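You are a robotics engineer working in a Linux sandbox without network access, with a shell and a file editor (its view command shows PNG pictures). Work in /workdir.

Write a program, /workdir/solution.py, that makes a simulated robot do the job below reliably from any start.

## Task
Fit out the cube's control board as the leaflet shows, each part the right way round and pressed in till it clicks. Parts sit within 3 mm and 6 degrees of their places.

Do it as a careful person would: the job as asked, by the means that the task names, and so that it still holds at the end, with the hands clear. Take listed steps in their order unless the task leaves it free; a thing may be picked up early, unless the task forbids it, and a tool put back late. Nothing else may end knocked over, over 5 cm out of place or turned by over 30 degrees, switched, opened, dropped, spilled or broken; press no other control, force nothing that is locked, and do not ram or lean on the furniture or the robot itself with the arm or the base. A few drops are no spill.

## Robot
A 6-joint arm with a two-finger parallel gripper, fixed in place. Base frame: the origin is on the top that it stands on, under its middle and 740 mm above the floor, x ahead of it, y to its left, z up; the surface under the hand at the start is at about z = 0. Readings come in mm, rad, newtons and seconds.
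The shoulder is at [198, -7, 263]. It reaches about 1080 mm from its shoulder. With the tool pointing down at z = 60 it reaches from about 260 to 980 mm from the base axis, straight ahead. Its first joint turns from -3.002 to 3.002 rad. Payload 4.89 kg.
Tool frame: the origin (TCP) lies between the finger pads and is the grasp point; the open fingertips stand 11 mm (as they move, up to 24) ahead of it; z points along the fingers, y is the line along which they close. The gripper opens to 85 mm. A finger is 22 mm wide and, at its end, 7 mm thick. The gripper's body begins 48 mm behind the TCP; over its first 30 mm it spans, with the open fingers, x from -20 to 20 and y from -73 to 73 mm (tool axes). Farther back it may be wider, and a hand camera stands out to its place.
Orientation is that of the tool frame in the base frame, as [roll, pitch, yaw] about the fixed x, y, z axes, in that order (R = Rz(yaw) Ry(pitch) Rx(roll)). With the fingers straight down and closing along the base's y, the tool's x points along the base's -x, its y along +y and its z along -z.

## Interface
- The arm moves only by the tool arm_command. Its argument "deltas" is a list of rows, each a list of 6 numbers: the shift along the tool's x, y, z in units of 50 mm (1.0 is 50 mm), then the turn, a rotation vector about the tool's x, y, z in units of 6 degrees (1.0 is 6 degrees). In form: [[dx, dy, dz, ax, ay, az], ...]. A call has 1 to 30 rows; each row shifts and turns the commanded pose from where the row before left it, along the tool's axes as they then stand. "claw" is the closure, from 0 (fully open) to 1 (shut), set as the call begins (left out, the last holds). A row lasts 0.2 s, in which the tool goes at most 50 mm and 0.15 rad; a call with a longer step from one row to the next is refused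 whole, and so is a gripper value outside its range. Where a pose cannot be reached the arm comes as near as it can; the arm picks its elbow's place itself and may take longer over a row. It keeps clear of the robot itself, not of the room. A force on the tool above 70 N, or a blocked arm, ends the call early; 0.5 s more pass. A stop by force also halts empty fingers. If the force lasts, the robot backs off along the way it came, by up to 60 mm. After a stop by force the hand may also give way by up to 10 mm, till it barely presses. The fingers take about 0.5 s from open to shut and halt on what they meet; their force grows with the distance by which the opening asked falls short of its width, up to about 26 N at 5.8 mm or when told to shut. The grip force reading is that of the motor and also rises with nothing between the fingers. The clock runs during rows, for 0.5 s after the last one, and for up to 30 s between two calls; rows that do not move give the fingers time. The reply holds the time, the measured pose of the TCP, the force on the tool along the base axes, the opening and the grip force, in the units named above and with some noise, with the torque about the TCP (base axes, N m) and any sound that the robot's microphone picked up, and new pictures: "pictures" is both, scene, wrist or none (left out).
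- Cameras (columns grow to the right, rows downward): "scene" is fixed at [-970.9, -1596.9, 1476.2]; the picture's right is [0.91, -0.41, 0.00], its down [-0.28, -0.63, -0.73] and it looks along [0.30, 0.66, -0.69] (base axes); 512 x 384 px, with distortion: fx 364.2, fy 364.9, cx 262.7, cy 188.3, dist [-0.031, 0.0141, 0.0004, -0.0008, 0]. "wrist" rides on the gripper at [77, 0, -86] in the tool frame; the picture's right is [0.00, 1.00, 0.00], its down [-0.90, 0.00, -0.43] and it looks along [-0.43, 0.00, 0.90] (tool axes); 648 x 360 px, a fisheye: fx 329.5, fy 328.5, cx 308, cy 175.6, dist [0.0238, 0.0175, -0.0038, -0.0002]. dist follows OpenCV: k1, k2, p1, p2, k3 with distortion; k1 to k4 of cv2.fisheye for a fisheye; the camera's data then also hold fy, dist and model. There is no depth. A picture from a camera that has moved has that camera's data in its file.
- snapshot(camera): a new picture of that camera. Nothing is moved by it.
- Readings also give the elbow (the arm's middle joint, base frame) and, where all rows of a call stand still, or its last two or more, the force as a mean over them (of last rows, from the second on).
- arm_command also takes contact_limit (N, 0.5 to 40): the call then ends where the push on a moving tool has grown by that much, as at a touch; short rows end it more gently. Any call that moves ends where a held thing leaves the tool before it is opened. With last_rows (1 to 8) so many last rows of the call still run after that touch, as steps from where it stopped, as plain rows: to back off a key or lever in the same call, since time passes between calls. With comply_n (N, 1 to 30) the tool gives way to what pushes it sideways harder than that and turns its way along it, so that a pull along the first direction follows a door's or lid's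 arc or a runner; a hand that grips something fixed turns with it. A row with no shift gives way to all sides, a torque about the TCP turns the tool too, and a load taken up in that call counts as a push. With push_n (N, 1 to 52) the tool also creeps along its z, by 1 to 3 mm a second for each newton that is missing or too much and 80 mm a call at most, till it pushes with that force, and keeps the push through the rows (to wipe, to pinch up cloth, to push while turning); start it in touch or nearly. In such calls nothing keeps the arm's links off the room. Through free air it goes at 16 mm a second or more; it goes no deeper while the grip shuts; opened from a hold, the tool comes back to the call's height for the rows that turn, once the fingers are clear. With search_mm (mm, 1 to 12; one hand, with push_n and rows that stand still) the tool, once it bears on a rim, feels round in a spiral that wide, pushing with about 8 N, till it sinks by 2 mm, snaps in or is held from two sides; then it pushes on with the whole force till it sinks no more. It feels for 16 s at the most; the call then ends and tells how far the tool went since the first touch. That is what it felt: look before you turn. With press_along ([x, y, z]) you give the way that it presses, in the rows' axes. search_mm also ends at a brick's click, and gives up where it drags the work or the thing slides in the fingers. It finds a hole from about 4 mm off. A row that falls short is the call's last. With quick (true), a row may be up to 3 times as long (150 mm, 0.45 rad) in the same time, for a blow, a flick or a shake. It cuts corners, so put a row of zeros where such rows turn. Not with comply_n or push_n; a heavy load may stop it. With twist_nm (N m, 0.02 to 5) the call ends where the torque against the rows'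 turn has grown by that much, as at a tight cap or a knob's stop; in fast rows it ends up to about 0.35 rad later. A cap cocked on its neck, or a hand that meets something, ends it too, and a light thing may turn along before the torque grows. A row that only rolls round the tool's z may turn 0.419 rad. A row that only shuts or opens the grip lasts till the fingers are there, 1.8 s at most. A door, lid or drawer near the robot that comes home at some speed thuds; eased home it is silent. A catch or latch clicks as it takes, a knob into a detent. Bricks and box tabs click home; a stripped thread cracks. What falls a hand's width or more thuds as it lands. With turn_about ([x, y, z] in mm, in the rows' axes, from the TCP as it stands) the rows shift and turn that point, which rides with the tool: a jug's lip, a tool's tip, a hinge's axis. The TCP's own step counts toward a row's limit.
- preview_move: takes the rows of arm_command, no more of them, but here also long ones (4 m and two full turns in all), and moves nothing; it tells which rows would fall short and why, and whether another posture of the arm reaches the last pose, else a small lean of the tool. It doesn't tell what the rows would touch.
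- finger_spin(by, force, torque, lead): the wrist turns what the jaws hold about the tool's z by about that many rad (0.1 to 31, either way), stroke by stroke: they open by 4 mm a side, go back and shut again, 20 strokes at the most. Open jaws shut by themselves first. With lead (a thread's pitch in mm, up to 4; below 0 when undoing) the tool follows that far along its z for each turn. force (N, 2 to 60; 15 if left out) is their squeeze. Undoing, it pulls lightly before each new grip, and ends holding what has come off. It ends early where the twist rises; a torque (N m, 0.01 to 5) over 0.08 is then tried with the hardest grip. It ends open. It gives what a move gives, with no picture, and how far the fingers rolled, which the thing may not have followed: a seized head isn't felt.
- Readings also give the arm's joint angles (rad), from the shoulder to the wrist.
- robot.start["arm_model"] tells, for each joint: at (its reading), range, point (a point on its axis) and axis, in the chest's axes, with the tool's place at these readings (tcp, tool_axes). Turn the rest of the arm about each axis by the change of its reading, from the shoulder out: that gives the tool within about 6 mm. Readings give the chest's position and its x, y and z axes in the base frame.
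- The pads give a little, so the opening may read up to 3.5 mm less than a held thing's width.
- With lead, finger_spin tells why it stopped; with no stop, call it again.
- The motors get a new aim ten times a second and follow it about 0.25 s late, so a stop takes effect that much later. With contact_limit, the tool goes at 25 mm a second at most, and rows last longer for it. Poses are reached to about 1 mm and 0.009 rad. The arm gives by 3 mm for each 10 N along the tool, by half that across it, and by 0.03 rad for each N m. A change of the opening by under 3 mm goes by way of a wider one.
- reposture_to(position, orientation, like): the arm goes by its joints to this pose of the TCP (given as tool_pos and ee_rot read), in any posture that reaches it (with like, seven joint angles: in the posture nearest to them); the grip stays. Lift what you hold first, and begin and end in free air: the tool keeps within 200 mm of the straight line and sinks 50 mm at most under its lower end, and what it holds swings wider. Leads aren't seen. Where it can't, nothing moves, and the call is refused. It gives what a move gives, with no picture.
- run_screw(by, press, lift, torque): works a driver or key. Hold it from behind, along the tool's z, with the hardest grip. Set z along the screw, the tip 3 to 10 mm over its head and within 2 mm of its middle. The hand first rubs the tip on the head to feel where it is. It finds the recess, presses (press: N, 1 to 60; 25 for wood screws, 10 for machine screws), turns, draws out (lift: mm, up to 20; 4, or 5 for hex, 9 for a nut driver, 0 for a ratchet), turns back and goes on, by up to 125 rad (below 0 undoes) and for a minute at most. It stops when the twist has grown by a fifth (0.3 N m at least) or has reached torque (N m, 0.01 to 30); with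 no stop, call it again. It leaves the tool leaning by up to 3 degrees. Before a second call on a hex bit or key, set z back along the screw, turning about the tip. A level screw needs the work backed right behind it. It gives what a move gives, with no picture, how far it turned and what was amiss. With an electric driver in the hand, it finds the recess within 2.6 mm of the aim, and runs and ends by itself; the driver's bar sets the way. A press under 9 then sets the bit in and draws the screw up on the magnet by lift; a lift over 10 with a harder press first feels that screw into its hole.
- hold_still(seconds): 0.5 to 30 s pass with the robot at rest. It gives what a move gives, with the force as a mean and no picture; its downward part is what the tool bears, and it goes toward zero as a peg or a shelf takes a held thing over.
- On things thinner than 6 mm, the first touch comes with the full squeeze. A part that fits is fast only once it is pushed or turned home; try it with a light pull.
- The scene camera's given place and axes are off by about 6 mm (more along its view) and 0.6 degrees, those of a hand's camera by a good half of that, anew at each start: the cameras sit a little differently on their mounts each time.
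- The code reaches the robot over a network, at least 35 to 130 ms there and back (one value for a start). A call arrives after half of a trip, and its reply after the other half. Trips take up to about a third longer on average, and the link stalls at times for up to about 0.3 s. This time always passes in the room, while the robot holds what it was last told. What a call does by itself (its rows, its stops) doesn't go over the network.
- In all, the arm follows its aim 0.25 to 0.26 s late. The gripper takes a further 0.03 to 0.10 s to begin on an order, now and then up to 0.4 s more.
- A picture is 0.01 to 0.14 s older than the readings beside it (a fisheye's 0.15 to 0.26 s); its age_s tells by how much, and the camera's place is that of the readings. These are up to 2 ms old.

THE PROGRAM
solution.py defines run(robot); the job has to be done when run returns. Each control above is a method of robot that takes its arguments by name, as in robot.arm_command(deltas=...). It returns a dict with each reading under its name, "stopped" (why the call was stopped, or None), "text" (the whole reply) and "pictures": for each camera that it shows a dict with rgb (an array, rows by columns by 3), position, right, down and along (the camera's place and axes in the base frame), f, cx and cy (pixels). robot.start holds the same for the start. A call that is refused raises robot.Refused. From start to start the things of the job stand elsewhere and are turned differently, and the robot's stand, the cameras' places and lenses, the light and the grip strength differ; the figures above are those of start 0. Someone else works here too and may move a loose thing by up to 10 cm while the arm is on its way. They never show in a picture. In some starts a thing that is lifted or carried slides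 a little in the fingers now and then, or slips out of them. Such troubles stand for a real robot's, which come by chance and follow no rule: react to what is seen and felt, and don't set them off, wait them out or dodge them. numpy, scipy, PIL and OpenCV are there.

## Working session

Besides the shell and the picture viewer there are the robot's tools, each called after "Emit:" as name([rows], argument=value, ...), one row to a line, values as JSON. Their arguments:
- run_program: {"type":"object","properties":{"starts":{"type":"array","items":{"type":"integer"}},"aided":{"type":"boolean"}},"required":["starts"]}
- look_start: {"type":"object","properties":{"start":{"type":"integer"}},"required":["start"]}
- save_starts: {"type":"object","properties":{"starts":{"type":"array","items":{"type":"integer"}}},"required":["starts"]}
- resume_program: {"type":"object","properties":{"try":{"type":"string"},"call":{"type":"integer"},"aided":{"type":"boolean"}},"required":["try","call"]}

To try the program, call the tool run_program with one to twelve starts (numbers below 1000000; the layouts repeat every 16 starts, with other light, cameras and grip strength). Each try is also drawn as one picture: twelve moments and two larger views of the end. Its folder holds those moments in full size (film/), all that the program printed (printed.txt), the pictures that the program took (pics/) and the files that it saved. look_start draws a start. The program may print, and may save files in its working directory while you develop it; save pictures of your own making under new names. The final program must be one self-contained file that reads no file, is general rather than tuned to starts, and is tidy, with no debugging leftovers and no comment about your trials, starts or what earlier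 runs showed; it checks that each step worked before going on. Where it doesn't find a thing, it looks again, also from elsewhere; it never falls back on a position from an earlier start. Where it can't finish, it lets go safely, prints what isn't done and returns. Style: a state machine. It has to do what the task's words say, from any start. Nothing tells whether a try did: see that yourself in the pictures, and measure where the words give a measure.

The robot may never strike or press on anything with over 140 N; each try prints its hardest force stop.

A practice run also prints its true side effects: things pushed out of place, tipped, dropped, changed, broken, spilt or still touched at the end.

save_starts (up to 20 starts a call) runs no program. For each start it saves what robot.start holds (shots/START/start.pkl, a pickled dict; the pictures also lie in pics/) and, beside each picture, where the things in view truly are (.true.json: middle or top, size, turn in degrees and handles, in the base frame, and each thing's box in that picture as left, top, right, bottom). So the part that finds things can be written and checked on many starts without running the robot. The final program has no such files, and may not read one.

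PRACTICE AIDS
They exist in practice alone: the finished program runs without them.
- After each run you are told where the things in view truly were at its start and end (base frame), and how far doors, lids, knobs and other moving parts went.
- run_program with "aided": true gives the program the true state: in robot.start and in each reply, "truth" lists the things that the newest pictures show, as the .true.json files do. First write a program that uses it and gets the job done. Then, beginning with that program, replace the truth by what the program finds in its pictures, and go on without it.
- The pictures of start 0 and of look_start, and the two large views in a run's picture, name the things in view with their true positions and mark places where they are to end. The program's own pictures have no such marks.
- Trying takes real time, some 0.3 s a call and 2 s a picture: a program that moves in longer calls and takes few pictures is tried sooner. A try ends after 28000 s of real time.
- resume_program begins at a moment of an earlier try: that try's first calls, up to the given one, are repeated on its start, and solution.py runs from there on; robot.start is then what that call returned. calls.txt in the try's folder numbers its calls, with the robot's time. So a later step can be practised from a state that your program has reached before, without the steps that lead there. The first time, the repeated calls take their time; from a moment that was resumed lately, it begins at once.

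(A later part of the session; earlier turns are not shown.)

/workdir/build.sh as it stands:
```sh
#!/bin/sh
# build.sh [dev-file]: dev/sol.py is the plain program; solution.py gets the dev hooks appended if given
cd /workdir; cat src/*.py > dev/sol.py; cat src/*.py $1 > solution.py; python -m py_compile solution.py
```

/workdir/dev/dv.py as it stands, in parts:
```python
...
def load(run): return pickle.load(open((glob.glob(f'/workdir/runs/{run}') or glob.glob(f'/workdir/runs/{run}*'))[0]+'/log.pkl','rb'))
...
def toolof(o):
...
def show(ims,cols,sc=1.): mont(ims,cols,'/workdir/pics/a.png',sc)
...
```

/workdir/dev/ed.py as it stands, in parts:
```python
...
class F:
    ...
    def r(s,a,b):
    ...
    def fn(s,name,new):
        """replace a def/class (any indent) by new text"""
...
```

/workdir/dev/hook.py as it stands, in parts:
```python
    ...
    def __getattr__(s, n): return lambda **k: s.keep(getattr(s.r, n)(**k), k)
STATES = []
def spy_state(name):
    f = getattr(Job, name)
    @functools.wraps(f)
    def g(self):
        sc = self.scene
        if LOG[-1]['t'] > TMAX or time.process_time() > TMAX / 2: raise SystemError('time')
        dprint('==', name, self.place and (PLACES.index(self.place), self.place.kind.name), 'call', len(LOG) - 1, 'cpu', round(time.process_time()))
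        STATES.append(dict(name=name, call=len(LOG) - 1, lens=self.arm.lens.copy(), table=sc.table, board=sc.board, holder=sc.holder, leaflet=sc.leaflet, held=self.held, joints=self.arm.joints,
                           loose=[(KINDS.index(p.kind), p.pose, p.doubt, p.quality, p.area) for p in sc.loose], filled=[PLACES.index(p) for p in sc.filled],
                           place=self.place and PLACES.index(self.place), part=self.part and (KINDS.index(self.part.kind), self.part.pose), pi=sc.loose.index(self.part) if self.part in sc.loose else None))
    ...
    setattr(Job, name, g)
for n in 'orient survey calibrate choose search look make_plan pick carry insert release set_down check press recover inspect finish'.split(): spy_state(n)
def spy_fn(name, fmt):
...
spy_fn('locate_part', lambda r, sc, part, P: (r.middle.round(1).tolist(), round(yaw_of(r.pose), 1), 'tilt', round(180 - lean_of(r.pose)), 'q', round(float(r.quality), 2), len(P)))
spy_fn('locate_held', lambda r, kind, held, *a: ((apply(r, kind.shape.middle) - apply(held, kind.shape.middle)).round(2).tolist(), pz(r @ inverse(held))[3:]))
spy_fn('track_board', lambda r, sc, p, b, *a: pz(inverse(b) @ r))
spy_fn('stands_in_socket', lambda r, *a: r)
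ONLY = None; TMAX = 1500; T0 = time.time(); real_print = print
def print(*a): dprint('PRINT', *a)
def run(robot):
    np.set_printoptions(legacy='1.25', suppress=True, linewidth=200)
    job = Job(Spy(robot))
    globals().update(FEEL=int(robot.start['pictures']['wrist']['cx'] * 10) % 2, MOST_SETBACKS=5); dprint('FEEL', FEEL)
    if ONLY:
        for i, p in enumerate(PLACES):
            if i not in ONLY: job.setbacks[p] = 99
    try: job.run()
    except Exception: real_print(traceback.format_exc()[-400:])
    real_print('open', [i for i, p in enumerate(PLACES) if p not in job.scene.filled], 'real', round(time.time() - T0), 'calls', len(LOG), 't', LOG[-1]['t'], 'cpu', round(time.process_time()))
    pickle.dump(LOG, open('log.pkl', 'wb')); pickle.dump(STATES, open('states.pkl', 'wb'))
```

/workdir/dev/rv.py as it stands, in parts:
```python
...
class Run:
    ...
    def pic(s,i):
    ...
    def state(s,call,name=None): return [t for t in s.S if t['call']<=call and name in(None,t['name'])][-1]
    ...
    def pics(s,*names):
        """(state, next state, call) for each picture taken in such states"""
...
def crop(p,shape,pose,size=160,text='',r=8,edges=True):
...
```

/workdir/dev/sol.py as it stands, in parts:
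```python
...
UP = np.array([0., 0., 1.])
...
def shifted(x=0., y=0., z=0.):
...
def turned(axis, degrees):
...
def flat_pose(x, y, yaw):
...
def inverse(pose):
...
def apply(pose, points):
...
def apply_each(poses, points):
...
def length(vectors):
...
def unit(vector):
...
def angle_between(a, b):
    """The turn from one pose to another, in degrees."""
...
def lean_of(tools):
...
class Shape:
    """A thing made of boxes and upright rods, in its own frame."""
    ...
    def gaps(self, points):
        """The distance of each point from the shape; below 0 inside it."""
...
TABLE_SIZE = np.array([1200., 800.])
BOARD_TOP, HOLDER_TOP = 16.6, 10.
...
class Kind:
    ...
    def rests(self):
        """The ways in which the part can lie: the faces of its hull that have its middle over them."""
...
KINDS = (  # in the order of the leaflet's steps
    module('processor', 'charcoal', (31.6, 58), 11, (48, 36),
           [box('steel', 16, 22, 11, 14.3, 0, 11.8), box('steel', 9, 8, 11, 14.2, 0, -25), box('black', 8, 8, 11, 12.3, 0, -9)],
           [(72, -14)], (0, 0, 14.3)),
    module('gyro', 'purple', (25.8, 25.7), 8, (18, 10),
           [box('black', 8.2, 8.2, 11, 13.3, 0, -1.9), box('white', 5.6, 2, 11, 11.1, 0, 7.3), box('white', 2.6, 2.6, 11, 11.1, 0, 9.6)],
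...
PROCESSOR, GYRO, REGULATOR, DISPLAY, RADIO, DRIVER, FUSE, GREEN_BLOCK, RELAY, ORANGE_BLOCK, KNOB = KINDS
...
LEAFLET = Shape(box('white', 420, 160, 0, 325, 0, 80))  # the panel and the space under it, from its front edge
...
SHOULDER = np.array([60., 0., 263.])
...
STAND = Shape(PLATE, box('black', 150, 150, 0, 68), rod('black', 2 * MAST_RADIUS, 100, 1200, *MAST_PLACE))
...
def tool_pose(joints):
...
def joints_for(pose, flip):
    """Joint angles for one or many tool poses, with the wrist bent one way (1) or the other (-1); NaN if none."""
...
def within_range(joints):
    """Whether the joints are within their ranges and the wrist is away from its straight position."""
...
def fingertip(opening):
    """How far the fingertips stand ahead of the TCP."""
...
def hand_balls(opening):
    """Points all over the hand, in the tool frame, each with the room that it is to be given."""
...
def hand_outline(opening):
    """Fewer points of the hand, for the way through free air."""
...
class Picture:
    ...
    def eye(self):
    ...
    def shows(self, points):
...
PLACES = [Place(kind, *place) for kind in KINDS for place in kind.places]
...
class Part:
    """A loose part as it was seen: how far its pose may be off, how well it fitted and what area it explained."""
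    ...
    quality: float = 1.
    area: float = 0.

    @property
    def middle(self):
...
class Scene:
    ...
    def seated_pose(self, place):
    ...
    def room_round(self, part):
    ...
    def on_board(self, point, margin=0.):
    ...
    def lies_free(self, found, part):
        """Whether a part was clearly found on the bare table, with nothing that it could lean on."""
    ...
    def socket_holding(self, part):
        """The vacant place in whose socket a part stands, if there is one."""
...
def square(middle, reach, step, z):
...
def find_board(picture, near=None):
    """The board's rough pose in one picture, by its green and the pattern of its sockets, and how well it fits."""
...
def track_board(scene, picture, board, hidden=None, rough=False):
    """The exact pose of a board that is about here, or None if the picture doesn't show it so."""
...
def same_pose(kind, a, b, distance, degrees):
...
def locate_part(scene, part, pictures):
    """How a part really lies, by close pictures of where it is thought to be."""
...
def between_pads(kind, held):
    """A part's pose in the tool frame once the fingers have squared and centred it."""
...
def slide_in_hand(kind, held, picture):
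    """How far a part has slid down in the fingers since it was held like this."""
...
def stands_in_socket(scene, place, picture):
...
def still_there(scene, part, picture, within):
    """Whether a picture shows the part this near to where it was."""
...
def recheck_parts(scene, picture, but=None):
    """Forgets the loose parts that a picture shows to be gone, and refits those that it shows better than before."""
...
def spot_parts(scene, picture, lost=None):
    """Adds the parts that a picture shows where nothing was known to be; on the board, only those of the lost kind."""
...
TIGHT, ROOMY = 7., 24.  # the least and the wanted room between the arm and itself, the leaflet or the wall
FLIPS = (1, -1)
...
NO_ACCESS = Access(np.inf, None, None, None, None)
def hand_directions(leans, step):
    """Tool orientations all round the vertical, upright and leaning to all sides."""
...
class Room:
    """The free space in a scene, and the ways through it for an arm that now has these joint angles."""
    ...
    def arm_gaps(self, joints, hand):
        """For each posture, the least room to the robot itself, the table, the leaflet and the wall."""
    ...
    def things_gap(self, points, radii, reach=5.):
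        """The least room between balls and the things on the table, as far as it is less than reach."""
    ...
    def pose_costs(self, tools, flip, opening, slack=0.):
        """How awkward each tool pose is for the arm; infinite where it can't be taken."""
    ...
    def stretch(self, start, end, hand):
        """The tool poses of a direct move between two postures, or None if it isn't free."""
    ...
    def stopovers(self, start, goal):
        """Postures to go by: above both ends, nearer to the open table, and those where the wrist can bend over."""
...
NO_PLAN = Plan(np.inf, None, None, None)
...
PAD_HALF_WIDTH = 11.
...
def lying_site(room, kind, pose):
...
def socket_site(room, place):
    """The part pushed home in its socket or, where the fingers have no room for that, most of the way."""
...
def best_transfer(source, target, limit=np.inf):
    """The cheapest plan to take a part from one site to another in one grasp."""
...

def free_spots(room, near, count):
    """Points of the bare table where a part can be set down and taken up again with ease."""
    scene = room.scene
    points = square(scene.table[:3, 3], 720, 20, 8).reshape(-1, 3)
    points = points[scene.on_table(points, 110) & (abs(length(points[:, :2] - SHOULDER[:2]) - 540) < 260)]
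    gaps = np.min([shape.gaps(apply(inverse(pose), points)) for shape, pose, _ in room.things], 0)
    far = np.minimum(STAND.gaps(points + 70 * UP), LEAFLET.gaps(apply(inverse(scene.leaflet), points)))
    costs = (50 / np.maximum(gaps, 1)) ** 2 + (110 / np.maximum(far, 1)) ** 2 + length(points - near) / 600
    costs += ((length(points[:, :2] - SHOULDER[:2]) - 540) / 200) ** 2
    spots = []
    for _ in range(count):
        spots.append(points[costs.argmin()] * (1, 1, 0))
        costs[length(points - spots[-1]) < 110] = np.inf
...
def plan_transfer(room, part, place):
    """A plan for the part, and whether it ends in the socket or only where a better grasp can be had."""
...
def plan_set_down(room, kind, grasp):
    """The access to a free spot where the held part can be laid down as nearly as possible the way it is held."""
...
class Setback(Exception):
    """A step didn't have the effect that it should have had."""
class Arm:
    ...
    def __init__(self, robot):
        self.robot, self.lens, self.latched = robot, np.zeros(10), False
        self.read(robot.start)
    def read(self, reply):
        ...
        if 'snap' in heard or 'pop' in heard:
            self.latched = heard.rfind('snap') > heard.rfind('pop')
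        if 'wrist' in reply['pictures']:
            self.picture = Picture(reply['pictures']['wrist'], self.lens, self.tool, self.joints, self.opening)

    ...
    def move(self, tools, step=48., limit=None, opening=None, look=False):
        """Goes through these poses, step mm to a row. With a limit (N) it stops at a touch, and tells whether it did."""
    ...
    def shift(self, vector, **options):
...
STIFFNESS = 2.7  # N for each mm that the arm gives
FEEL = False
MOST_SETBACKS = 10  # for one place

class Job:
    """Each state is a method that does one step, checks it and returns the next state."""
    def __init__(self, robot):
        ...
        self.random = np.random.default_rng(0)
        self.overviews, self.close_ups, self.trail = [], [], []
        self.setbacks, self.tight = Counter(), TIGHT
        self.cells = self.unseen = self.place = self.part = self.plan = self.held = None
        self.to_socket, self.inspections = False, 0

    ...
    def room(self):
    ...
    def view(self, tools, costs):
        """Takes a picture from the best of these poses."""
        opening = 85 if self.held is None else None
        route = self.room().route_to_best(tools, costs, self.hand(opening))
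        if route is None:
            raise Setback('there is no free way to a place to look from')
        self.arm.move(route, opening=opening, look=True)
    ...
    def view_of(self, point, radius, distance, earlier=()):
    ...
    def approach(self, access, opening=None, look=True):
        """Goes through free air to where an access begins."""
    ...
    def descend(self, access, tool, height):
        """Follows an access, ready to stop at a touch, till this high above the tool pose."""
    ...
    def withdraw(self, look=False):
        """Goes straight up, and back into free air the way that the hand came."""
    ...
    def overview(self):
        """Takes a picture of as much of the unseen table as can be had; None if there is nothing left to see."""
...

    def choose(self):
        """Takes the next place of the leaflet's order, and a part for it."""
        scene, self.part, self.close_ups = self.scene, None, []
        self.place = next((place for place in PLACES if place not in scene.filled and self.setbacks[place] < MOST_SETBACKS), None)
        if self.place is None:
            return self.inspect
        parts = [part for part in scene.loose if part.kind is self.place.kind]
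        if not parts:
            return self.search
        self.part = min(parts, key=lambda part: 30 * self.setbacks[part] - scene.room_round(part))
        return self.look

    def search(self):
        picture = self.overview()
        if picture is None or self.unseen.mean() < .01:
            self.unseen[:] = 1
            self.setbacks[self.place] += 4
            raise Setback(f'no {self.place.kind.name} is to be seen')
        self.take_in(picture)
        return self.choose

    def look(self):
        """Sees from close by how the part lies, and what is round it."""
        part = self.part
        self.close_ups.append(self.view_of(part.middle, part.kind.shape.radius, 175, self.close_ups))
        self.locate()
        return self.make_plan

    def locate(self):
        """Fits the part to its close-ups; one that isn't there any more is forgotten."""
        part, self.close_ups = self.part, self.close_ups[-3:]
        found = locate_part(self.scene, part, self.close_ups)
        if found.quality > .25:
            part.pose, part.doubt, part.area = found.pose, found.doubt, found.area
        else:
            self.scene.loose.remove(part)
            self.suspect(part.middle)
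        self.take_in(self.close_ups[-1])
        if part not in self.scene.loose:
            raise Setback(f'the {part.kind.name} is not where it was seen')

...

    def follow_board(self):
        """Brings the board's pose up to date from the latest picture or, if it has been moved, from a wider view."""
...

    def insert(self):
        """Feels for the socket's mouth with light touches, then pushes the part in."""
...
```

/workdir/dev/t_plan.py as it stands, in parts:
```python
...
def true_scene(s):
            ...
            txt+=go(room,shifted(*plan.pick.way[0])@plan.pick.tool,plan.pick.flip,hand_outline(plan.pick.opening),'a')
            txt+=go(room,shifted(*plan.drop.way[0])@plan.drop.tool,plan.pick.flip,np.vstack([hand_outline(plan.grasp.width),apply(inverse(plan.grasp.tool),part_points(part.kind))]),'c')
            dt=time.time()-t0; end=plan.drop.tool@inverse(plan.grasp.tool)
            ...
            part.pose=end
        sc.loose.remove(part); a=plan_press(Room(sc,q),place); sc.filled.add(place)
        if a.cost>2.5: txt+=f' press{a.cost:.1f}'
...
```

View /workdir/pics/a.png

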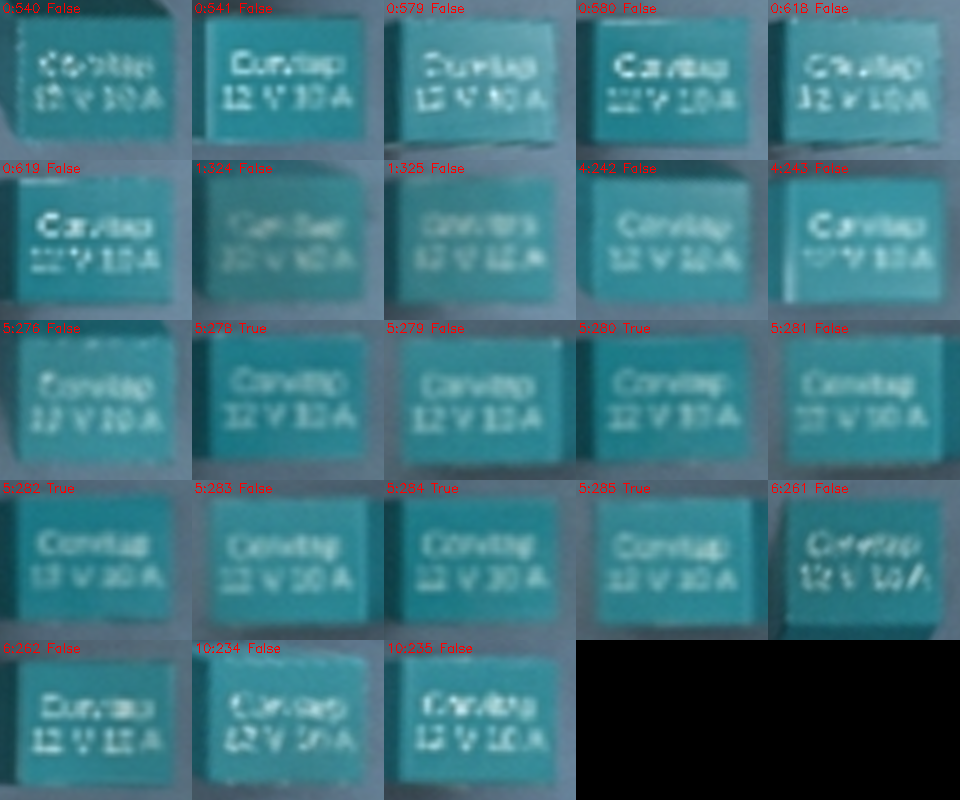

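```bash
cd /workdir/dev; python - <<'E'
from ed import F
with F('60') as f:
    f.fn('route','''
    def elbow_room(self, points):
        """How far points on the table are from the things, the leaflet, the robot's stand and the table's edge."""
        scene = self.scene
        edge = (TABLE_SIZE / 2 - abs(apply(inverse(scene.table), points)[..., :2])).min(-1)
        tall = np.minimum(STAND.gaps(points + 70 * UP), LEAFLET.gaps(apply(inverse(scene.leaflet), points)))
        return np.min([edge / 2, tall / 2] + [shape.gaps(apply(inverse(pose), points)) for shape, pose, _ in self.things], 0)

    def clutter_between(self, places):
        """For each two places, how much of the straight way between them doesn't lead over bare table."""
        cells = square(self.scene.table[:3, 3], 750, 10, 5)
        cluttered, ways = self.elbow_room(cells) < 22, np.linspace(places[:, None], places, 40)
        column, row, _ = np.moveaxis(np.clip((ways - cells[0, 0]) / 10 + .5, 0, len(cells) - 1).astype(int), -1, 0)
        return cluttered[row, column].mean(0) * length(places[:, None] - places)

    def bypasses(self, joints):
        """Postures like this one over the bare table round it."""
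        tool = tool_pose(joints)
        tools = np.array([shifted(*far * turned('z', side)[:3, 0]) @ tool for far in (70, 130, 230) for side in range(0, 360, 30)])
        return joints_for(tools[self.elbow_room(tools[:, :3, 3] * (1, 1, 0)) > 25], np.sign(joints[4]))

    def route(self, goal, hand, laden=False):
        """The tool poses of the shortest free way to a posture, or None. A load is kept over bare table where that can be."""
        stops = [*self.stopovers(self.joints, goal), *(self.bypasses(goal) if laden else ())]
        stops = np.array([joints for joints in stops if within_range(joints)] + [goal])
        stops = stops[(self.arm_gaps(stops, hand) > ROOMY - 6) & (apply_each(tool_pose(stops), hand)[..., 2].min(1) > self.floor - 3)]
        nodes = np.vstack([self.joints, goal, stops])
        places, ways = tool_pose(nodes)[:, :3, 3], {}
        efforts = cdist(nodes, nodes, 'cityblock') + cdist(places, places) / 300 + .1 + (self.clutter_between(places) / 30 if laden else 0)
        queue = [(0, 0, 0, 0)]
        while queue and 1 not in ways:
            _, spent, node, before = heapq.heappop(queue)
            tools = None if node in ways else self.stretch(nodes[before], nodes[node], hand)
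            if tools:
                ways[node] = ways[before] + tools[1:] if node else []
                for other in set(range(len(nodes))) - set(ways):
                    total = spent + efforts[node, other]
                    heapq.heappush(queue, (total + min(efforts[other] + efforts[1]), total, other, node))
        return ways.get(1)
''')
with F('70') as f:
    f.fn('free_spots','''
def free_spots(room, near, count):
    """Points of the bare table where a part can be set down and taken up again with ease."""
    points = square(room.scene.table[:3, 3], 720, 20, 8).reshape(-1, 3)
    costs = (55 / np.maximum(room.elbow_room(points), 1)) ** 2 + length(points - near) / 600
    costs += ((length(points[:, :2] - SHOULDER[:2]) - 540) / 200) ** 2
    spots = []
    for _ in range(count):
        spots.append(points[costs.argmin()] * (1, 1, 0))
        costs[length(points - spots[-1]) < 110] = np.inf
    return spots
''')
    f.fn('plan_press','''
def pointing_at(room, point):
    """Poses of the shut hand whose lowest spot is at a point, as (cost, tool, flip), the cheapest first."""
    tools = hand_directions((15, 30, 45, 60), 30)
    corners = apply_each(tools, np.array([(x, y, fingertip(0)) for x in (-PAD_HALF_WIDTH, PAD_HALF_WIDTH) for y in (-7.5, 7.5)]))
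    lowest = corners[..., 2:] < corners[..., 2:].min(1, keepdims=True) + .01
    tools[:, :3, 3] = point - (corners * lowest).sum(1) / lowest.sum(1)
    options = []
    for flip in FLIPS:
        travel = np.nan_to_num(abs(joints_for(tools, flip) - room.joints).sum(1)) / 8
        options += zip(room.pose_costs(tools, flip, 0) + travel, tools, [flip] * len(tools))
    return sorted((option for option in options if option[0] < np.inf), key=lambda option: option[0])


def plan_press(room, place):
    """The access for the shut fingertips to the crown of a part in its socket."""
    kind, seated, best = place.kind, room.scene.seated_pose(place), NO_ACCESS
    crown = apply(seated, kind.crown)
    taller = [solid for solid in kind.shape.solids if solid.high[2] > kind.crown[2] + .5]
    for cost, tool, flip in pointing_at(room, crown):
        if cost < best.cost and not (taller and Shape(*taller).gaps(apply(inverse(seated) @ tool, hand_balls(0)[0])).min() < 1.5):
            access = room.access(tool, flip, 0, (.1,), crown[2])
            best = min(best, access._replace(cost=max(access.cost, cost)), key=lambda option: option.cost)
    return best


def plan_nudge(room, part, random):
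    """The access for the shut fingertips beside a part, and the shift that pushes it to where it has more room."""
    points, options = apply(part.pose, part.kind.points), []
    level, top = points[:, 2].min(), points[:, 2].max()
    raised, no_room = points + 2 * UP, np.zeros(len(points))
    least = min(room.things_gap(raised, no_room), 1) - .7
    for side, far in itertools.product(range(0, 360, 20), (10, 18, 30, 60)):
        push = far * turned('z', side)[:3, 0]
        if all(room.things_gap(raised + share * push, no_room) > least for share in np.linspace(0, 1, far // 3)):
            ring = part.middle + push + (part.kind.shape.radius + 3) * np.array([turned('z', yaw)[:3, 0] for yaw in range(0, 360, 30)])
            ease = np.mean([room.things_gap(point[None] * (1, 1, 0) + (level + 7) * UP, np.zeros(1), 7) for point in ring])
            ease += min(room.elbow_room((part.middle + push) * (1, 1, 0)), 70) / 12
            options.append((far / 60 - ease + random.normal(0, .4), push))
    hand = hand_balls(0)[0]
    for _, push in sorted(options, key=lambda option: option[0])[:25]:
        behind = part.middle + ((points - part.middle) @ unit(push)).min() * unit(push)
        for height in np.arange(level + 2, max(top - 1.5, level + 2.1), 4)[:3]:
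            for _, tool, flip in pointing_at(room, behind * (1, 1, 0) + height * UP)[:120]:
                for _ in range(4):
                    gap = min(part.gap(apply(tool, hand) + rise * UP).min() for rise in (0, 5))
                    tool = shifted(*-max(2.5 - gap, 0) * unit(push)) @ tool
                ways = [room.access(shifted(*share * push) @ tool, flip, 0, (.1,), level) for share in (0, .33, .67, 1) if gap > 1.5]
                if ways and max(way.cost for way in ways) < np.inf:
                    return ways[0], push
    return NO_ACCESS, None
''')
with F('80') as f:
    f.fn('feel_in',''); f.fn('look','')
    f.r("self.robot, self.lens, self.latched = robot, np.zeros(10), False","self.robot, self.lens, self.latched, self.clicks = robot, np.zeros(10), False, 0")
    f.r("            self.latched = heard.rfind('snap') > heard.rfind('pop')\n","            self.latched = heard.rfind('snap') > heard.rfind('pop')\n            self.clicks += heard.count('snap') - heard.count('pop')\n")
    f.s=f.s.rstrip()+'\n'
with F('90') as f:
    f.r("FEEL = False\n","")
    f.r("MOST_SETBACKS = 10","MOST_SETBACKS = 16")
    f.r("self.overviews, self.close_ups, self.trail = [], [], []","self.overviews, self.close_ups, self.trail, self.leads = [], [], [], []")
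    f.r("self.hand(opening))\n        if route is None:\n            raise Setback('there is no free way')","self.hand(opening), self.held is not None)\n        if route is None:\n            raise Setback('there is no free way')")
    f.fn('suspect','''
    def lose_part(self, point):
        """Forgets where the part was, and marks the table round the point where it was last as worth a look."""
        self.scene.loose = [part for part in self.scene.loose if part is not self.part]
        self.held, self.leads, self.close_ups = None, [point * (1, 1, 0) + 15 * UP] * 3, []
        self.unseen = np.maximum(self.unseen, 4 * np.exp(-(length(self.cells[:, :2] - point[:2]) / 150) ** 2))

    def leave_part(self):
        """Notes the part as lying loose about where the hand has left it."""
        self.part.doubt, self.part.area, self.close_ups = 3, np.inf, []
        self.scene.loose = [part for part in self.scene.loose if part is not self.part] + [self.part]

    def again(self, state, cost=.5):
        """The state, unless the place has had too many tries."""
        self.setbacks[self.place] += cost
        return state if self.setbacks[self.place] < MOST_SETBACKS else self.choose
''')
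    f.fn('take_in','''
    def take_in(self, picture, lost=None):
        recheck_parts(self.scene, picture, self.part)
        spot_parts(self.scene, picture, lost)

    def follow_board(self):
        """Brings the board's pose up to date from the latest picture or, if it has been moved, from a wider view."""
        def in_hand():
            return self.part if self.held is None else Part(self.part.kind, self.arm.tool @ self.held)

        scene, views = self.scene, []
        board = track_board(scene, self.arm.picture, scene.board, in_hand())
        while board is None and len(views) < 3:
            views.append(self.view_of(scene.board[:3, 3], 100, 260, views))
            board = track_board(scene, views[-1], find_board(views[-1])[0], in_hand(), rough=True)
        if board is None:
            raise Setback('the board is not to be seen')
        before, scene.board = scene.board, board
        if length((board - before)[:3, 3]) > 4:
            scene.loose = [part for part in scene.loose if part is self.part or not scene.on_board(part.middle, 5)]
''')
    i=f.s.rindex("    def follow_board"); j=f.s.index("    def insert"); f.s=f.s[:i]+f.s[j:]
    i=f.s.index("    def choose(self)"); j=f.s.index("def run(robot)")
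    f.s=f.s[:i]+'''    def choose(self):
        """Takes the next place of the leaflet's order, and a part for it."""
        def drawback(part):
            return (30 * self.setbacks[part] + 200 * max(.45 - part.quality, 0)
                    - scene.room_round(part) - 90 * scene.on_board(part.middle))

        scene, self.part = self.scene, None
        self.place = next((place for place in PLACES if place not in scene.filled and self.setbacks[place] < MOST_SETBACKS), None)
        if self.place is None:
            return self.inspect
        parts = [part for part in scene.loose if part.kind is self.place.kind]
        if self.leads or not parts:
            return self.search
        self.part, self.close_ups = min(parts, key=drawback), []
        return self.look

    def search(self):
        """Looks for a part of the wanted kind: first where one was lost, then wherever the table is least known."""
        kind, known = self.place.kind, list(self.scene.loose)
        if self.leads:
            lead = self.leads.pop()
            picture = self.view_of(lead, 50, 240, self.close_ups)
            self.close_ups.append(picture)
            if self.scene.on_board(lead, 20):
                self.follow_board()
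        else:
            picture = self.overview()
        if picture is None or self.unseen.mean() < .01 and not self.leads:
            self.unseen[:], self.leads = 1, [apply(self.scene.board, (x, 0, BOARD_TOP)) for x in (-70, 70, -70, 70)]
            self.setbacks[self.place] += 3
        if picture is None:
            raise Setback(f'no {kind.name} is to be seen')
        self.take_in(picture, kind)
        if any(part.kind is kind and all(length(part.middle - other.middle) > 8 for other in known) for part in self.scene.loose):
            self.leads = []
        return self.choose

    def look(self):
        """Sees from close by how the part lies; from three sides, unless it lies free on the table."""
        scene, part = self.scene, self.part
        self.close_ups.append(self.view_of(part.middle, part.kind.shape.radius, 175, self.close_ups))
        if scene.on_board(part.middle, 20):
            self.follow_board()
        if not self.locate() and len(self.close_ups) < 3:
            return self.look
        place = scene.socket_holding(part)
        if place and not part.jammed:
            self.place = place
            scene.loose.remove(part)
            return self.press
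        return self.make_plan

    def locate(self):
        """Fits the part to its close-ups and tells whether it lies free; one that isn't there any more is forgotten."""
        scene, part, self.close_ups = self.scene, self.part, self.close_ups[-4:]
        found, picture = locate_part(scene, part, self.close_ups), self.close_ups[-1]
        if found.quality > .15:
            part.pose, part.doubt, part.quality, part.area = found.pose, found.doubt, found.quality, found.area
        else:
            self.lose_part(part.middle)
        self.take_in(picture)
        if part not in scene.loose:
            raise Setback(f'the {part.kind.name} is not where it was seen')
        return scene.lies_free(found, part)

    def make_plan(self):
        self.plan, self.to_socket = plan_transfer(self.room(), self.part, self.place)
        return self.nudge if self.plan is NO_PLAN or self.setbacks[self.part] % 4 == 3 else self.pick

    def nudge(self):
        """Pushes a part that can't be grasped to where the fingers have room."""
        arm, part = self.arm, self.part
        access, push = plan_nudge(self.room(), part, self.random)
        if access is NO_ACCESS:
            self.setbacks[self.place] += 2
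            raise Setback(f'the {part.kind.name} cannot be reached where it lies')
        self.setbacks[part] = 0
        self.approach(access, 0, look=False)
        self.descend(access, access.tool, 0)
        arm.move([shifted(*push) @ access.tool], step=2, limit=2.5)
        part.pose = shifted(*(arm.tool - access.tool)[:2, 3] * .8) @ part.pose
        self.leave_part()
        arm.move([access.tool], step=8)
        self.withdraw()
        return self.again(self.look, 1)

    def pick(self):
        arm, part, grasp, access = self.arm, self.part, self.plan.grasp, self.plan.pick
        self.approach(access, access.opening)
        planned = part.pose
        if not still_there(self.scene, part, arm.picture, 4):
            self.close_ups = []
            return self.again(self.look)
        self.close_ups.append(arm.picture)
        self.locate()
        if not same_pose(part.kind, part.pose, planned, 2, 5):
            return self.again(self.make_plan)
        tool = part.pose @ inverse(planned) @ access.tool
        self.descend(access, tool, 4)
        if grasp.height or apply(part.pose, part.kind.points)[:, 2].min() > 1:
            arm.move([tool], step=1.2, limit=3)
        else:
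            arm.move([shifted(z=-2) @ tool], step=.6, limit=2)
        if abs(arm.tool - tool)[2, 3] > 2:
            raise Setback('the fingers did not get down beside the part')
        arm.move([], opening=0)
        if not -3.5 < arm.opening - grasp.width < 1.8:
            arm.move([], opening=max(access.opening, arm.opening + 4))
            raise Setback('the fingers did not close on the part')
        self.scene.loose.remove(part)
        self.held, part.jammed, arm.latched = between_pads(part.kind, inverse(arm.tool) @ part.pose), False, False
        self.withdraw()
        self.check_hold()
        return self.carry if self.to_socket else self.set_down

    def check_hold(self):
        if self.arm.opening < self.plan.grasp.width - 3.5:
            raise Setback('the part has left the fingers')

    def grasp_now(self):
        return self.plan.grasp._replace(tool=inverse(self.held))

    def carry(self):
        """Brings the part over its socket, and sees whether the board and the part are still where they were."""
        scene, kind = self.scene, self.part.kind
        for _ in range(4):
            planned = scene.seated_pose(self.place)
            self.approach(self.plan.drop)
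            self.check_hold()
            picture, slide = self.arm.picture, slide_in_hand(kind, self.held, self.arm.picture)
            self.held = self.held @ shifted(z=-slide)
            if slide > 5:
                raise Setback('the part has slid too far in the fingers')
            self.follow_board()
            if picture is self.arm.picture and same_pose(kind, planned, scene.seated_pose(self.place), 4, 3):
                return self.insert
            self.plan = self.plan._replace(drop=socket_site(self.room(), self.place).access(self.plan.grasp, self.plan.drop.flip))
            if self.plan.drop is NO_ACCESS:
                break
        raise Setback('the socket cannot be reached with the part held like this')

    def insert(self):
        """Feels for the socket's mouth with light strokes, each where it is likeliest to be, and pushes the part in."""
        arm, kind, access = self.arm, self.part.kind, self.plan.drop
        rim = shifted(z=kind.travel) @ self.scene.seated_pose(self.place)
        at_rim = min((rim @ turn @ inverse(self.held) for turn in kind.turns), key=lambda tool: angle_between(tool, access.tool))
        self.descend(access, at_rim, 4)
        offsets, force = square((0, 0), 2.5, .25, 0).reshape(-1, 3), 12 if kind.stiff else 8
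        belief, fits = (1 + length(offsets) ** 2) ** -2, np.exp(-(cdist(offsets, offsets) / .7) ** 2)
        for _ in range(8):
            aim = shifted(*offsets[(fits @ belief).argmax()]) @ at_rim
            arm.move([shifted(z=1.5) @ aim, shifted(z=1 - kind.travel - force / STIFFNESS) @ aim], step=1, limit=force)
            depth = (at_rim - arm.tool)[2, 3]
            if arm.latched or depth > 3.5:
                return self.release
            belief *= 1 - .9 * np.exp(-(length((offsets - (arm.tool - at_rim)[:3, 3])[:, :2]) / .7) ** 2)
            arm.shift(UP * (max(depth, 0) + 1.5 + arm.force[2] / STIFFNESS))
        raise Setback(f'the {kind.name} does not enter its socket')

    def let_go(self, opening):
        """Takes the load off the fingers and opens them."""
        arm = self.arm
        if arm.force[2] > 4:
            arm.shift(UP * (arm.force[2] - 2.5) / STIFFNESS)
        self.part.pose, self.held = arm.tool @ self.held, None
        arm.move([], opening=opening)

    def release(self):
        self.let_go(self.plan.drop.opening)
        self.withdraw(look=not self.arm.latched)
        if not self.arm.latched and not stands_in_socket(self.scene, self.place, self.arm.picture):
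            raise Setback(f'the {self.part.kind.name} does not stand in its socket')
        return self.tick_off if self.arm.latched else self.press

    def set_down(self):
        """Lays the part on the table, where it can be grasped anew."""
        arm, part, access = self.arm, self.part, self.plan.drop
        if self.to_socket:
            access = plan_set_down(self.room(), part.kind, self.grasp_now())
        if access is NO_ACCESS:
            raise Setback('there is no spot to lay the part on')
        self.to_socket = True
        self.approach(access, look=False)
        self.descend(access, access.tool, 8)
        arm.move([shifted(z=-5) @ access.tool], step=.6, limit=2)
        self.let_go(access.opening)
        self.leave_part()
        self.withdraw()
        return self.again(self.look)

    def press(self):
        """Feels that the part is in its socket, and presses it home with the shut fingertips, no harder than it takes."""
        arm, kind, access = self.arm, self.place.kind, plan_press(self.room(), self.place)
        if access is NO_ACCESS:
            raise Setback('there is no room to press the part home')
        self.approach(access, 0, look=False)
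        self.part.jammed, arm.latched = True, False
        self.descend(access, access.tool, kind.travel + 1)
        for force in (4, 36, 40, 40) if kind.stiff else (3, 12, 20, 30):
            arm.move([shifted(z=-force / STIFFNESS - 2) @ access.tool], step=1.2, limit=force)
            height = (arm.tool - access.tool)[2, 3]
            if arm.latched or not -2.5 < height < kind.travel - .5:
                break
        self.withdraw()
        if not arm.latched and not -2.5 < height < .7:
            raise Setback(f'the {kind.name} does not click home')
        return self.tick_off

    def tick_off(self):
        self.scene.filled.add(self.place)
        print(f'The {self.place.kind.name} is in.')
        return self.choose

    def recover(self):
        """Gets the hand empty and into free air, and keeps track of the part."""
        arm, scene = self.arm, self.scene
        self.setbacks[self.part] += self.part is not None
        if arm.fell_short:
            self.tight = min(self.tight + 4, ROOMY)
        if self.held is not None:
            arm.move([])
            if arm.latched:
                return self.release
            if arm.opening < 3:
                self.lose_part((arm.tool @ self.held)[:3, 3])
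        elif self.part and self.part not in scene.loose and not self.leads:
            self.leave_part()
        self.withdraw()
        if self.held is not None:
            return self.set_down
        if scene.table is None:
            return self.orient
        return self.survey if scene.leaflet is None else self.choose if arm.lens.any() else self.calibrate

    def inspect(self):
        """Looks over the board once more; a part that may have come loose is pressed again."""
        scene, pictures = self.scene, []
        self.inspections += 1
        if self.inspections == 1:
            for x in (-60, 60, -60, 60):
                pictures.append(self.view_of(apply(scene.board, (x, 0, BOARD_TOP)), 70, 230, pictures))
                self.follow_board()
            for place in scene.filled:
                corners = apply(scene.seated_pose(place), place.kind.shape.corners)
                verdicts = [stands_in_socket(scene, place, picture) for picture in pictures if picture.shows(corners).all()]
                if verdicts and not any(verdicts) or self.arm.clicks < len(scene.filled):
                    self.doubted.append(place)
        if not self.doubted:
            return self.finish
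        self.place = self.doubted.pop()
        self.part = Part(self.place.kind, scene.seated_pose(self.place))
        scene.filled.remove(self.place)
        return self.press

    def finish(self):
        """Lets go of whatever is still held, lifts the hand clear and tells what isn't done."""
        arm = self.arm
        try:
            if self.held is not None:
                arm.shift(-UP * (apply(arm.tool, self.hand())[:, 2].min() + 3), step=3, limit=3)
                self.let_go(arm.opening + 8)
            self.withdraw()
        except (Setback, arm.robot.Refused) as setback:
            print(f'finish: {setback}')
        left = [place.kind.name for place in PLACES if place not in self.scene.filled]
        print('Not fitted: ' + ', '.join(left) if left else 'The board is fitted out.')


'''+f.s[j:]
    f.r("self.to_socket, self.inspections = False, 0","self.to_socket, self.inspections, self.doubted = False, 0, []")
with F('50') as f:
    f.r("    area: float = 0.\n","    area: float = 0.\n    jammed: bool = False\n")
with F('/workdir/dev/hook.py') as f:
    f.r("set_down check press","set_down nudge press")
    f.s='\n'.join(l for l in f.s.split('\n') if 'locate_held' not in l and 'FEEL' not in l)
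    f.r("spy_fn('stands_in_socket'","spy_fn('slide_in_hand', lambda r, *a: r)\nspy_fn('plan_nudge', lambda r, *a: r[1])\nspy_fn('stands_in_socket'")
    f.r("TMAX = 1500;","TMAX = 2200; MOST_SETBACKS = 8;")
E
sed -i 's/part_points(part.kind)/part.kind.points/' t_plan.py
cat > t_flip.py <<'E'
from t_plan import *
s=int(sys.argv[1]); sc=true_scene(s); q=joints_for(toolof(load(f'00[78]_start{s}')[0]),1)
for place in PLACES:
    k=place.kind
    if place.x!=k.places[0][0]: continue
    part=[p for p in sc.loose if p.kind is k][0]; xy=part.middle[:2]; P0=part.pose; out=[]
    for rest in k.rests:
        part.pose=flat_pose(*xy,40)@rest; txt=''; t0=time.time()
        for n in range(4):
            txt+=f'{180-lean_of(part.pose):.0f}>'
            plan,final=plan_transfer(Room(sc,q,part),part,place)
            if plan is NO_PLAN: txt+='NO'; break
            if final: txt+='ok'; break
            part.pose=plan.drop.tool@inverse(plan.grasp.tool)
        out.append(txt+f' {time.time()-t0:.0f}s')
    part.pose=P0; print(k.name,' | '.join(out),flush=True)
E
timeout 550 python t_flip.py 4
```

```text
processor 180>NO 6s | 0>ok 0s | 75>ok 0s | 75>ok 0s
gyro 180>NO 14s | 0>ok 0s | 48>ok 0s | 48>ok 0s | 67>ok 0s | 67>ok 0s | 75>ok 0s | 75>ok 0s
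regulator 132>75>ok 3s | 132>75>ok 4s | 0>ok 0s | 180>110>ok 8s | 75>ok 0s | 75>ok 0s | 110>110>ok 8s | 110>NO 9s
display 180>72>ok 5s | 0>ok 0s | 72>ok 0s | 72>ok 0s
radio 180>NO 6s | 0>ok 0s | 75>ok 0s | 75>ok 2s
driver 0>ok 0s | 118>75>ok 11s | 118>75>ok 13s | 180>67>ok 11s | 75>75>ok 5s | 75>75>ok 6s | 155>104>67>ok 29s | 138>67>ok 10s | 138>75>ok 14s | 111>67>ok 9s | 67>0>ok 4s | 67>ok 3s | 104>67>ok 5s
fuse 86>ok 1s | 180>89>ok 7s | 89>ok 2s
green block 90>ok 0s | 90>0>ok 4s | 90>ok 0s | 90>ok 0s | 180>90>ok 9s | 0>ok 0s
relay 90>0>ok 4s | 90>ok 2s | 90>0>ok 3s | 90>ok 0s | 180>90>0>ok 9s | 0>ok 0s
orange block 90>ok 0s | 90>ok 0s | 90>ok 0s | 90>0>ok 4s | 180>90>ok 6s | 0>ok 0s
knob 180>90>ok 9s | 0>ok 1s | 90>90>ok 8s
```

```bash
cd /workdir/dev; python - <<'E'
from ed import F
with F('/workdir/dev/hook.py') as f:
    f.r("STATES = []\n",'''STATES = []
STRESS = []; STRESS_BOARDS = [(480, 300), (330, -394)]; DROPPED = set(); real_carry = Job.carry
def carry(self):
    if not STRESS or self.place in DROPPED: return real_carry(self)
    DROPPED.add(self.place); d = self.plan.drop; way = turned('z', self.random.uniform(0, 360))[:3, 0]; off = way * self.random.uniform(35, 75) + 4 * UP
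    self.approach(d._replace(tool=shifted(*off) @ d.tool), look=False)
    self.arm.shift(-way * 40, step=20, opening=self.arm.opening + 14); self.arm.shift(UP * 15); self.arm.move([], opening=0)
    raise Setback('STRESS drop')
Job.carry = carry
''')
    f.r("    if ONLY:\n","    STRESS.extend(1 for t in robot.start.get('truth', []) if t['name'] == 'control board' and any(length(np.subtract(t['centre'][:2], b)) < 5 for b in STRESS_BOARDS))\n    if STRESS: globals().update(TMAX=3000)\n    if ONLY:\n")
E
cd ..; ./build.sh dev/hook.py; python -m pyflakes dev/sol.py 2>&1 | head; cd dev; cat > t_dbg.py <<'E'
from rv import *
for rn,c in (('015_start1',53),('015_start4',196),('015_start5',220)):
    R=Run(rn); t=R.state(c,'make_plan'); sc,part,place=R.scene(t); rg=np.random.default_rng(0)
    for n in range(3):
        t0=time.time(); room=Room(sc,t['joints'],part); plan,fin=plan_transfer(room,part,place); t1=time.time()
        if plan is not NO_PLAN:
            room.joints=joints_for(shifted(*plan.pick.way[0])@plan.pick.tool,plan.pick.flip)
            r=room.route(joints_for(shifted(*plan.drop.way[0])@plan.drop.tool,plan.pick.flip),hand_outline(30),True)
            print(rn,'plan',round(plan.cost,1),fin,len(r),round(time.time()-t1,1)); break
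        a,push=plan_nudge(room,part,rg); print(rn,'nudge',push,a.cost,a.tool is not None and lean_of(a.tool),round(t1-t0),round(time.time()-t1))
        if push is None: break
        part.pose=shifted(*push*.8)@part.pose
R=Run('015_start1'); t=R.state(259,'search'); sc,part,place=R.scene(t)
for a,b,i in R.pics('search')[1:7]:
    sc.loose=[p for p in sc.loose if p.kind is not FUSE]; spot_parts(sc,R.pic(i),FUSE); print(i,R.pic(i).eye.round(),[(p.middle.round(),round(p.quality,2)) for p in sc.loose if p.kind is FUSE],[(t['centre'],t['tilt']) for t in R.L[i]['truth'] if 'fuse' in t['name'] and t['tilt']>20])
E
python t_dbg.py
```

```text
python3.13: No module named pyflakes
015_start1 nudge [5.   8.66 0.  ] 4.586438003943151 45.00000000000001 1 0
015_start1 nudge [15.   25.98  0.  ] 1.6239495865119908 29.999999999999993 0 0
015_start1 plan 6.3 True 50 0.7
015_start4 nudge [-9.4   3.42  0.  ] 2.268168284992497 29.999999999999993 1 4
015_start4 nudge [ -3.13 -17.73   0.  ] 0.929860665204315 30.000000000000004 0 2
015_start4 nudge [-1.74 -9.85  0.  ] 0.736746069963294 14.999999999999996 1 6
015_start5 nudge [-30.   -51.96   0.  ] 0.6593107110816456 14.999999999999996 1 0
015_start5 plan 5.7 True 30 0.7
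155 [ 93. 384. 431.] [(array([159., 351.,   2.]), np.float32(0.64)), (array([118., 487.,   2.]), np.float32(0.6))] [([118.0, 488.0, 2.0], 86), ([159.0, 351.0, 2.0], 86), ([252.0, 156.0, 16.0], 109)]
157 [567. 687. 428.] [(array([118., 489.,   2.]), np.float32(0.45))] [([118.0, 488.0, 2.0], 86), ([159.0, 351.0, 2.0], 86)]
159 [169. 728. 407.] [(array([118., 487.,   2.]), np.float32(0.61)), (array([160., 350.,   2.]), np.float32(0.57))] [([118.0, 488.0, 2.0], 86), ([159.0, 351.0, 2.0], 86), ([252.0, 156.0, 16.0], 109)]
161 [384. 163. 405.] [(array([250., 157.,  12.]), np.float32(0.71)), (array([117., 489.,   2.]), np.float32(0.44))] [([118.0, 488.0, 2.0], 86), ([159.0, 351.0, 2.0], 86), ([252.0, 156.0, 16.0], 109)]
260 [292. 567. 399.] [(array([304., 425.,  19.]), np.float32(0.4))] [([305.0, 426.0, 19.0], 86)]
261 [332. 644. 339.] [(array([305., 428.,  26.]), np.float32(0.49))] [([305.0, 426.0, 19.0], 86)]
```

```bash
cd /workdir/dev; python - <<'E'
from ed import F
with F('70') as f:
    f.r('''def plan_transfer(''','''def lifting_cost(room, kind, pose):
    site = lying_site(room, kind, pose)
    return best_transfer(site, site).cost


def plan_transfer(''')
    f.r("best_transfer(source, source) is not NO_PLAN","lifting_cost(room, kind, part.pose) < np.inf")
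    i=f.s.index("            ring = part.middle"); j=f.s.index("    hand = hand_balls(0)[0]\n    for _, push")
    f.s=f.s[:i]+'''            cost = min(lifting_cost(room, part.kind, shifted(*push) @ part.pose) + far / 20, 30 - far / 10)
            options.append((cost + random.normal(0, .1 * cost), push))
'''+f.s[j:]
E
cat > t_nudge.py <<'E'
from rv import *
R=Run('015_start4'); t=R.state(196,'make_plan'); sc,part,place=R.scene(t); rg=np.random.default_rng(int(sys.argv[1])); n=0
while n<14:
    xy=rg.uniform((-135,0),(0,80)); part.pose=sc.board@shifted(*xy,BOARD_TOP)@turned('z',rg.uniform(0,360))@FUSE.rests[0]; room=Room(sc,t['joints'],part); P=apply(part.pose,FUSE.points)+UP
    if room.things_gap(P,np.zeros(len(P)))<0: continue
    n+=1; txt=str(xy.round()); t0=time.time()
    for _ in range(3):
        c=lifting_cost(room,FUSE,part.pose)
        if c<np.inf: txt+=f' lift {c:.1f}'; break
        a,push=plan_nudge(room,part,rg); txt+=f' nudge {push}'
        if push is None: break
        part.pose=shifted(*push*.9)@part.pose
    print(txt,round(time.time()-t0),flush=True)
E
timeout 500 python t_nudge.py 1 > a.txt & timeout 500 python t_nudge.py 2; wait; cat a.txt
```

```text
[-100.   24.] nudge None 9
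[-50.  77.] lift 4.9 0
[-51.  40.] nudge [-1.74 -9.85  0.  ] nudge [-1.74 -9.85  0.  ] nudge [-1.74 -9.85  0.  ] 19
[-52.  23.] nudge [-9.4  -3.42  0.  ] nudge [-10.   0.   0.] nudge None 21
[-3. 48.] nudge [10.42 59.09  0.  ] lift 1.7 7
[-56.  50.] nudge [-9.4  -3.42  0.  ] nudge None 13
[-7. 12.] nudge [ 1.74 -9.85  0.  ] nudge None 23
[-15.  19.] nudge [10.  0.  0.] nudge [ 1.74 -9.85  0.  ] nudge None 25
[-129.   50.] nudge [ 5.   -8.66  0.  ] nudge None 40
[-21.  53.] nudge [ 9.4  -3.42  0.  ] lift 2.4 3
[-97.  55.] nudge [  3.13 -17.73   0.  ] nudge None 23
[-51.  55.] nudge [ 7.66 -6.43  0.  ] nudge [-18.   0.   0.] nudge None 16
[-22.  14.] nudge None 11
[-57.  28.] nudge None 14
[-7. 25.] nudge [ 1.74 -9.85  0.  ] nudge [-1.74 -9.85  0.  ] nudge None 23
[-55.  21.] nudge [-10.   0.   0.] nudge None 13
[-5. 12.] nudge [ 1.74 -9.85  0.  ] nudge None 14
[-92.  55.] nudge [ -3.13 -17.73   0.  ] lift 7.2 5
[-97.  25.] nudge None 9
[-5. 32.] nudge [ -9.   -15.59   0.  ] nudge None 17
[-20.  48.] nudge [-1.74 -9.85  0.  ] lift 10.8 5
[-58.  13.] nudge None 11
[-6. 64.] lift 3.8 0
[-54.  21.] nudge [-18.   0.   0.] nudge None 23
[-7. 28.] lift 8.6 0
[-101.   32.] nudge [-1.74 -9.85  0.  ] nudge None 17
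[-62.  17.] nudge None 9
[-10.  53.] lift 11.0 0
```

```bash
cd /workdir/dev; cat > t_fuse.py <<'E'
from held import *
ims=[]
for rn in sys.argv[1:]:
  R=Run(rn)
  for j,(a,b) in enumerate(zip(R.S,R.S[1:])):
    if a['name']=='pick' and b['held'] is not None and KINDS[a['part'][0]] is FUSE:
        ci=[i for i in range(a['call'],b['call']+1) if R.L[i]['args'].get('claw')==1][-1]; T=toolof(R.L[ci]); P=b['part'][1]
        c=apply(T,[(x,0,fingertip(19)) for x in(-11,11)]); c=c[c[:,2].argmin()]; nx=R.S[j+2]
        print(rn[9:],ci,'lean',lean_of(T).round(),'corner z',c[2].round(1),'at',apply(inverse(P),c)[2].round(1),'w',R.L[ci]['grip_width'],R.L[ci]['grasp_force'],'F',R.L[ci].get('mean force'),b['name'],nx['name'],'t',round(R.L[nx['call']]['t']-R.L[ci]['t'],1))
        if nx['name']=='recover' and R.L[b['call']]['pictures']: p=R.pic(b['call']); ims.append(crop(p,FUSE.shape,p.tool@between_pads(FUSE,inverse(T)@P),250,rn[9:],5))
if ims: show(ims,4)
E
python t_fuse.py 014_start0 015_start1 015_start4 015_start5 015_start6 015_start10;  python - <<'E'
import json
T=json.load(open('truth.json')); print([t for s in T for t in T[s] if t['name']=='fuse' and (t['tilt']<5 or abs(t['yaw'])%90<2)][:3])
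E
```

```text
0 312 lean 45.0 corner z 0.0 at 17.9 w 19.3 26.2 F [0.12, -0.58, 1.33] carry insert t 11.0
0 333 lean 50.0 corner z 10.1 at 13.4 w 19.4 25.8 F [0.19, -0.39, 1.64] carry insert t 8.6
0 372 lean 50.0 corner z -0.1 at 14.9 w 19.3 26.4 F [0.78, -0.86, 2.1] carry insert t 7.8
0 412 lean 55.0 corner z -0.1 at 15.3 w 19.1 25.5 F [0.02, -0.31, 1.92] carry insert t 10.7
0 444 lean 40.0 corner z -0.2 at 18.7 w 18.9 26.2 F [0.1, 0.22, 1.99] carry insert t 8.6
0 483 lean 45.0 corner z -0.0 at 17.6 w 19.3 25.8 F [0.25, 0.23, 1.36] carry insert t 7.6
1 217 lean 50.0 corner z 0.2 at 15.0 w 19.1 30.9 F [0.44, -0.51, 1.81] carry insert t 9.7
1 235 lean 45.0 corner z 0.1 at 17.9 w 19.6 30.9 F [0.91, -0.55, 2.12] carry insert t 8.5
1 252 lean 40.0 corner z 10.3 at 19.1 w 19.2 31.2 F [0.71, 0.71, 2.7] carry recover t 24.5
4 134 lean 55.0 corner z 9.9 at 12.0 w 18.9 30.8 F [0.63, -0.11, 1.22] carry recover t 11.4
4 143 lean 10.0 corner z -0.0 at 14.7 w 18.4 30.7 F [0.53, 0.91, 1.78] set_down look t 15.4
4 154 lean 0.0 corner z 0.0 at 23.4 w 19.2 30.8 F [-0.1, -0.41, 1.88] set_down look t 13.9
4 165 lean 55.0 corner z 0.1 at 14.0 w 19.1 30.8 F [0.36, 0.35, 1.97] carry insert t 10.4
4 184 lean 55.0 corner z 0.0 at 14.7 w 19.2 30.9 F [0.14, -0.26, 1.78] carry insert t 10.5
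5 160 lean 0.0 corner z -0.0 at 21.8 w 19.3 33.8 F [0.55, -0.1, 1.49] set_down look t 13.8
5 171 lean 55.0 corner z 0.3 at 15.1 w 19.1 33.9 F [0.16, -0.42, 1.36] carry insert t 13.1
5 189 lean 55.0 corner z -0.1 at 13.9 w 19.2 33.3 F [-0.8, 0.25, 1.92] carry insert t 22.9
5 210 lean 0.0 corner z 0.0 at 23.4 w 18.8 34.0 F [-0.11, -0.28, 1.73] set_down recover t 8.4
6 125 lean 5.0 corner z 0.1 at 7.4 w 19.2 21.7 F [0.19, 0.28, 2.87] set_down look t 15.6
6 136 lean 55.0 corner z 0.1 at 14.6 w 19.2 21.8 F [-0.41, -0.53, 1.81] carry insert t 10.9
6 153 lean 55.0 corner z -0.1 at 15.3 w 19.0 22.3 F [-0.33, -0.53, 1.68] carry insert t 12.2
6 175 lean 50.0 corner z -0.1 at 15.0 w 19.1 22.0 F [-0.13, 0.4, 1.94] carry insert t 11.6
10 129 lean 50.0 corner z -0.0 at 13.3 w 19.5 22.8 F [-0.49, 0.3, 1.52] carry insert t 12.2
10 148 lean 50.0 corner z 0.8 at 16.4 w 19.2 23.1 F [0.06, 0.45, 0.17] carry insert t 12.1
10 165 lean 50.0 corner z 0.2 at 16.1 w 18.9 22.8 F [-0.01, 0.38, 1.5] carry insert t 11.8
[{'name': 'fuse', 'centre': [391.0, -827.0, 2.0], 'size': [19.0, 5.0, 21.0], 'yaw': 0.0, 'tilt': 86, 'foot_top_z': [-1.0, 6.0]}, {'name': 'fuse', 'centre': [84.0, -454.0, 2.0], 'size': [19.0, 5.0, 21.0], 'yaw': 90.0, 'tilt': 86, 'foot_top_z': [-1.0, 6.0]}]
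```

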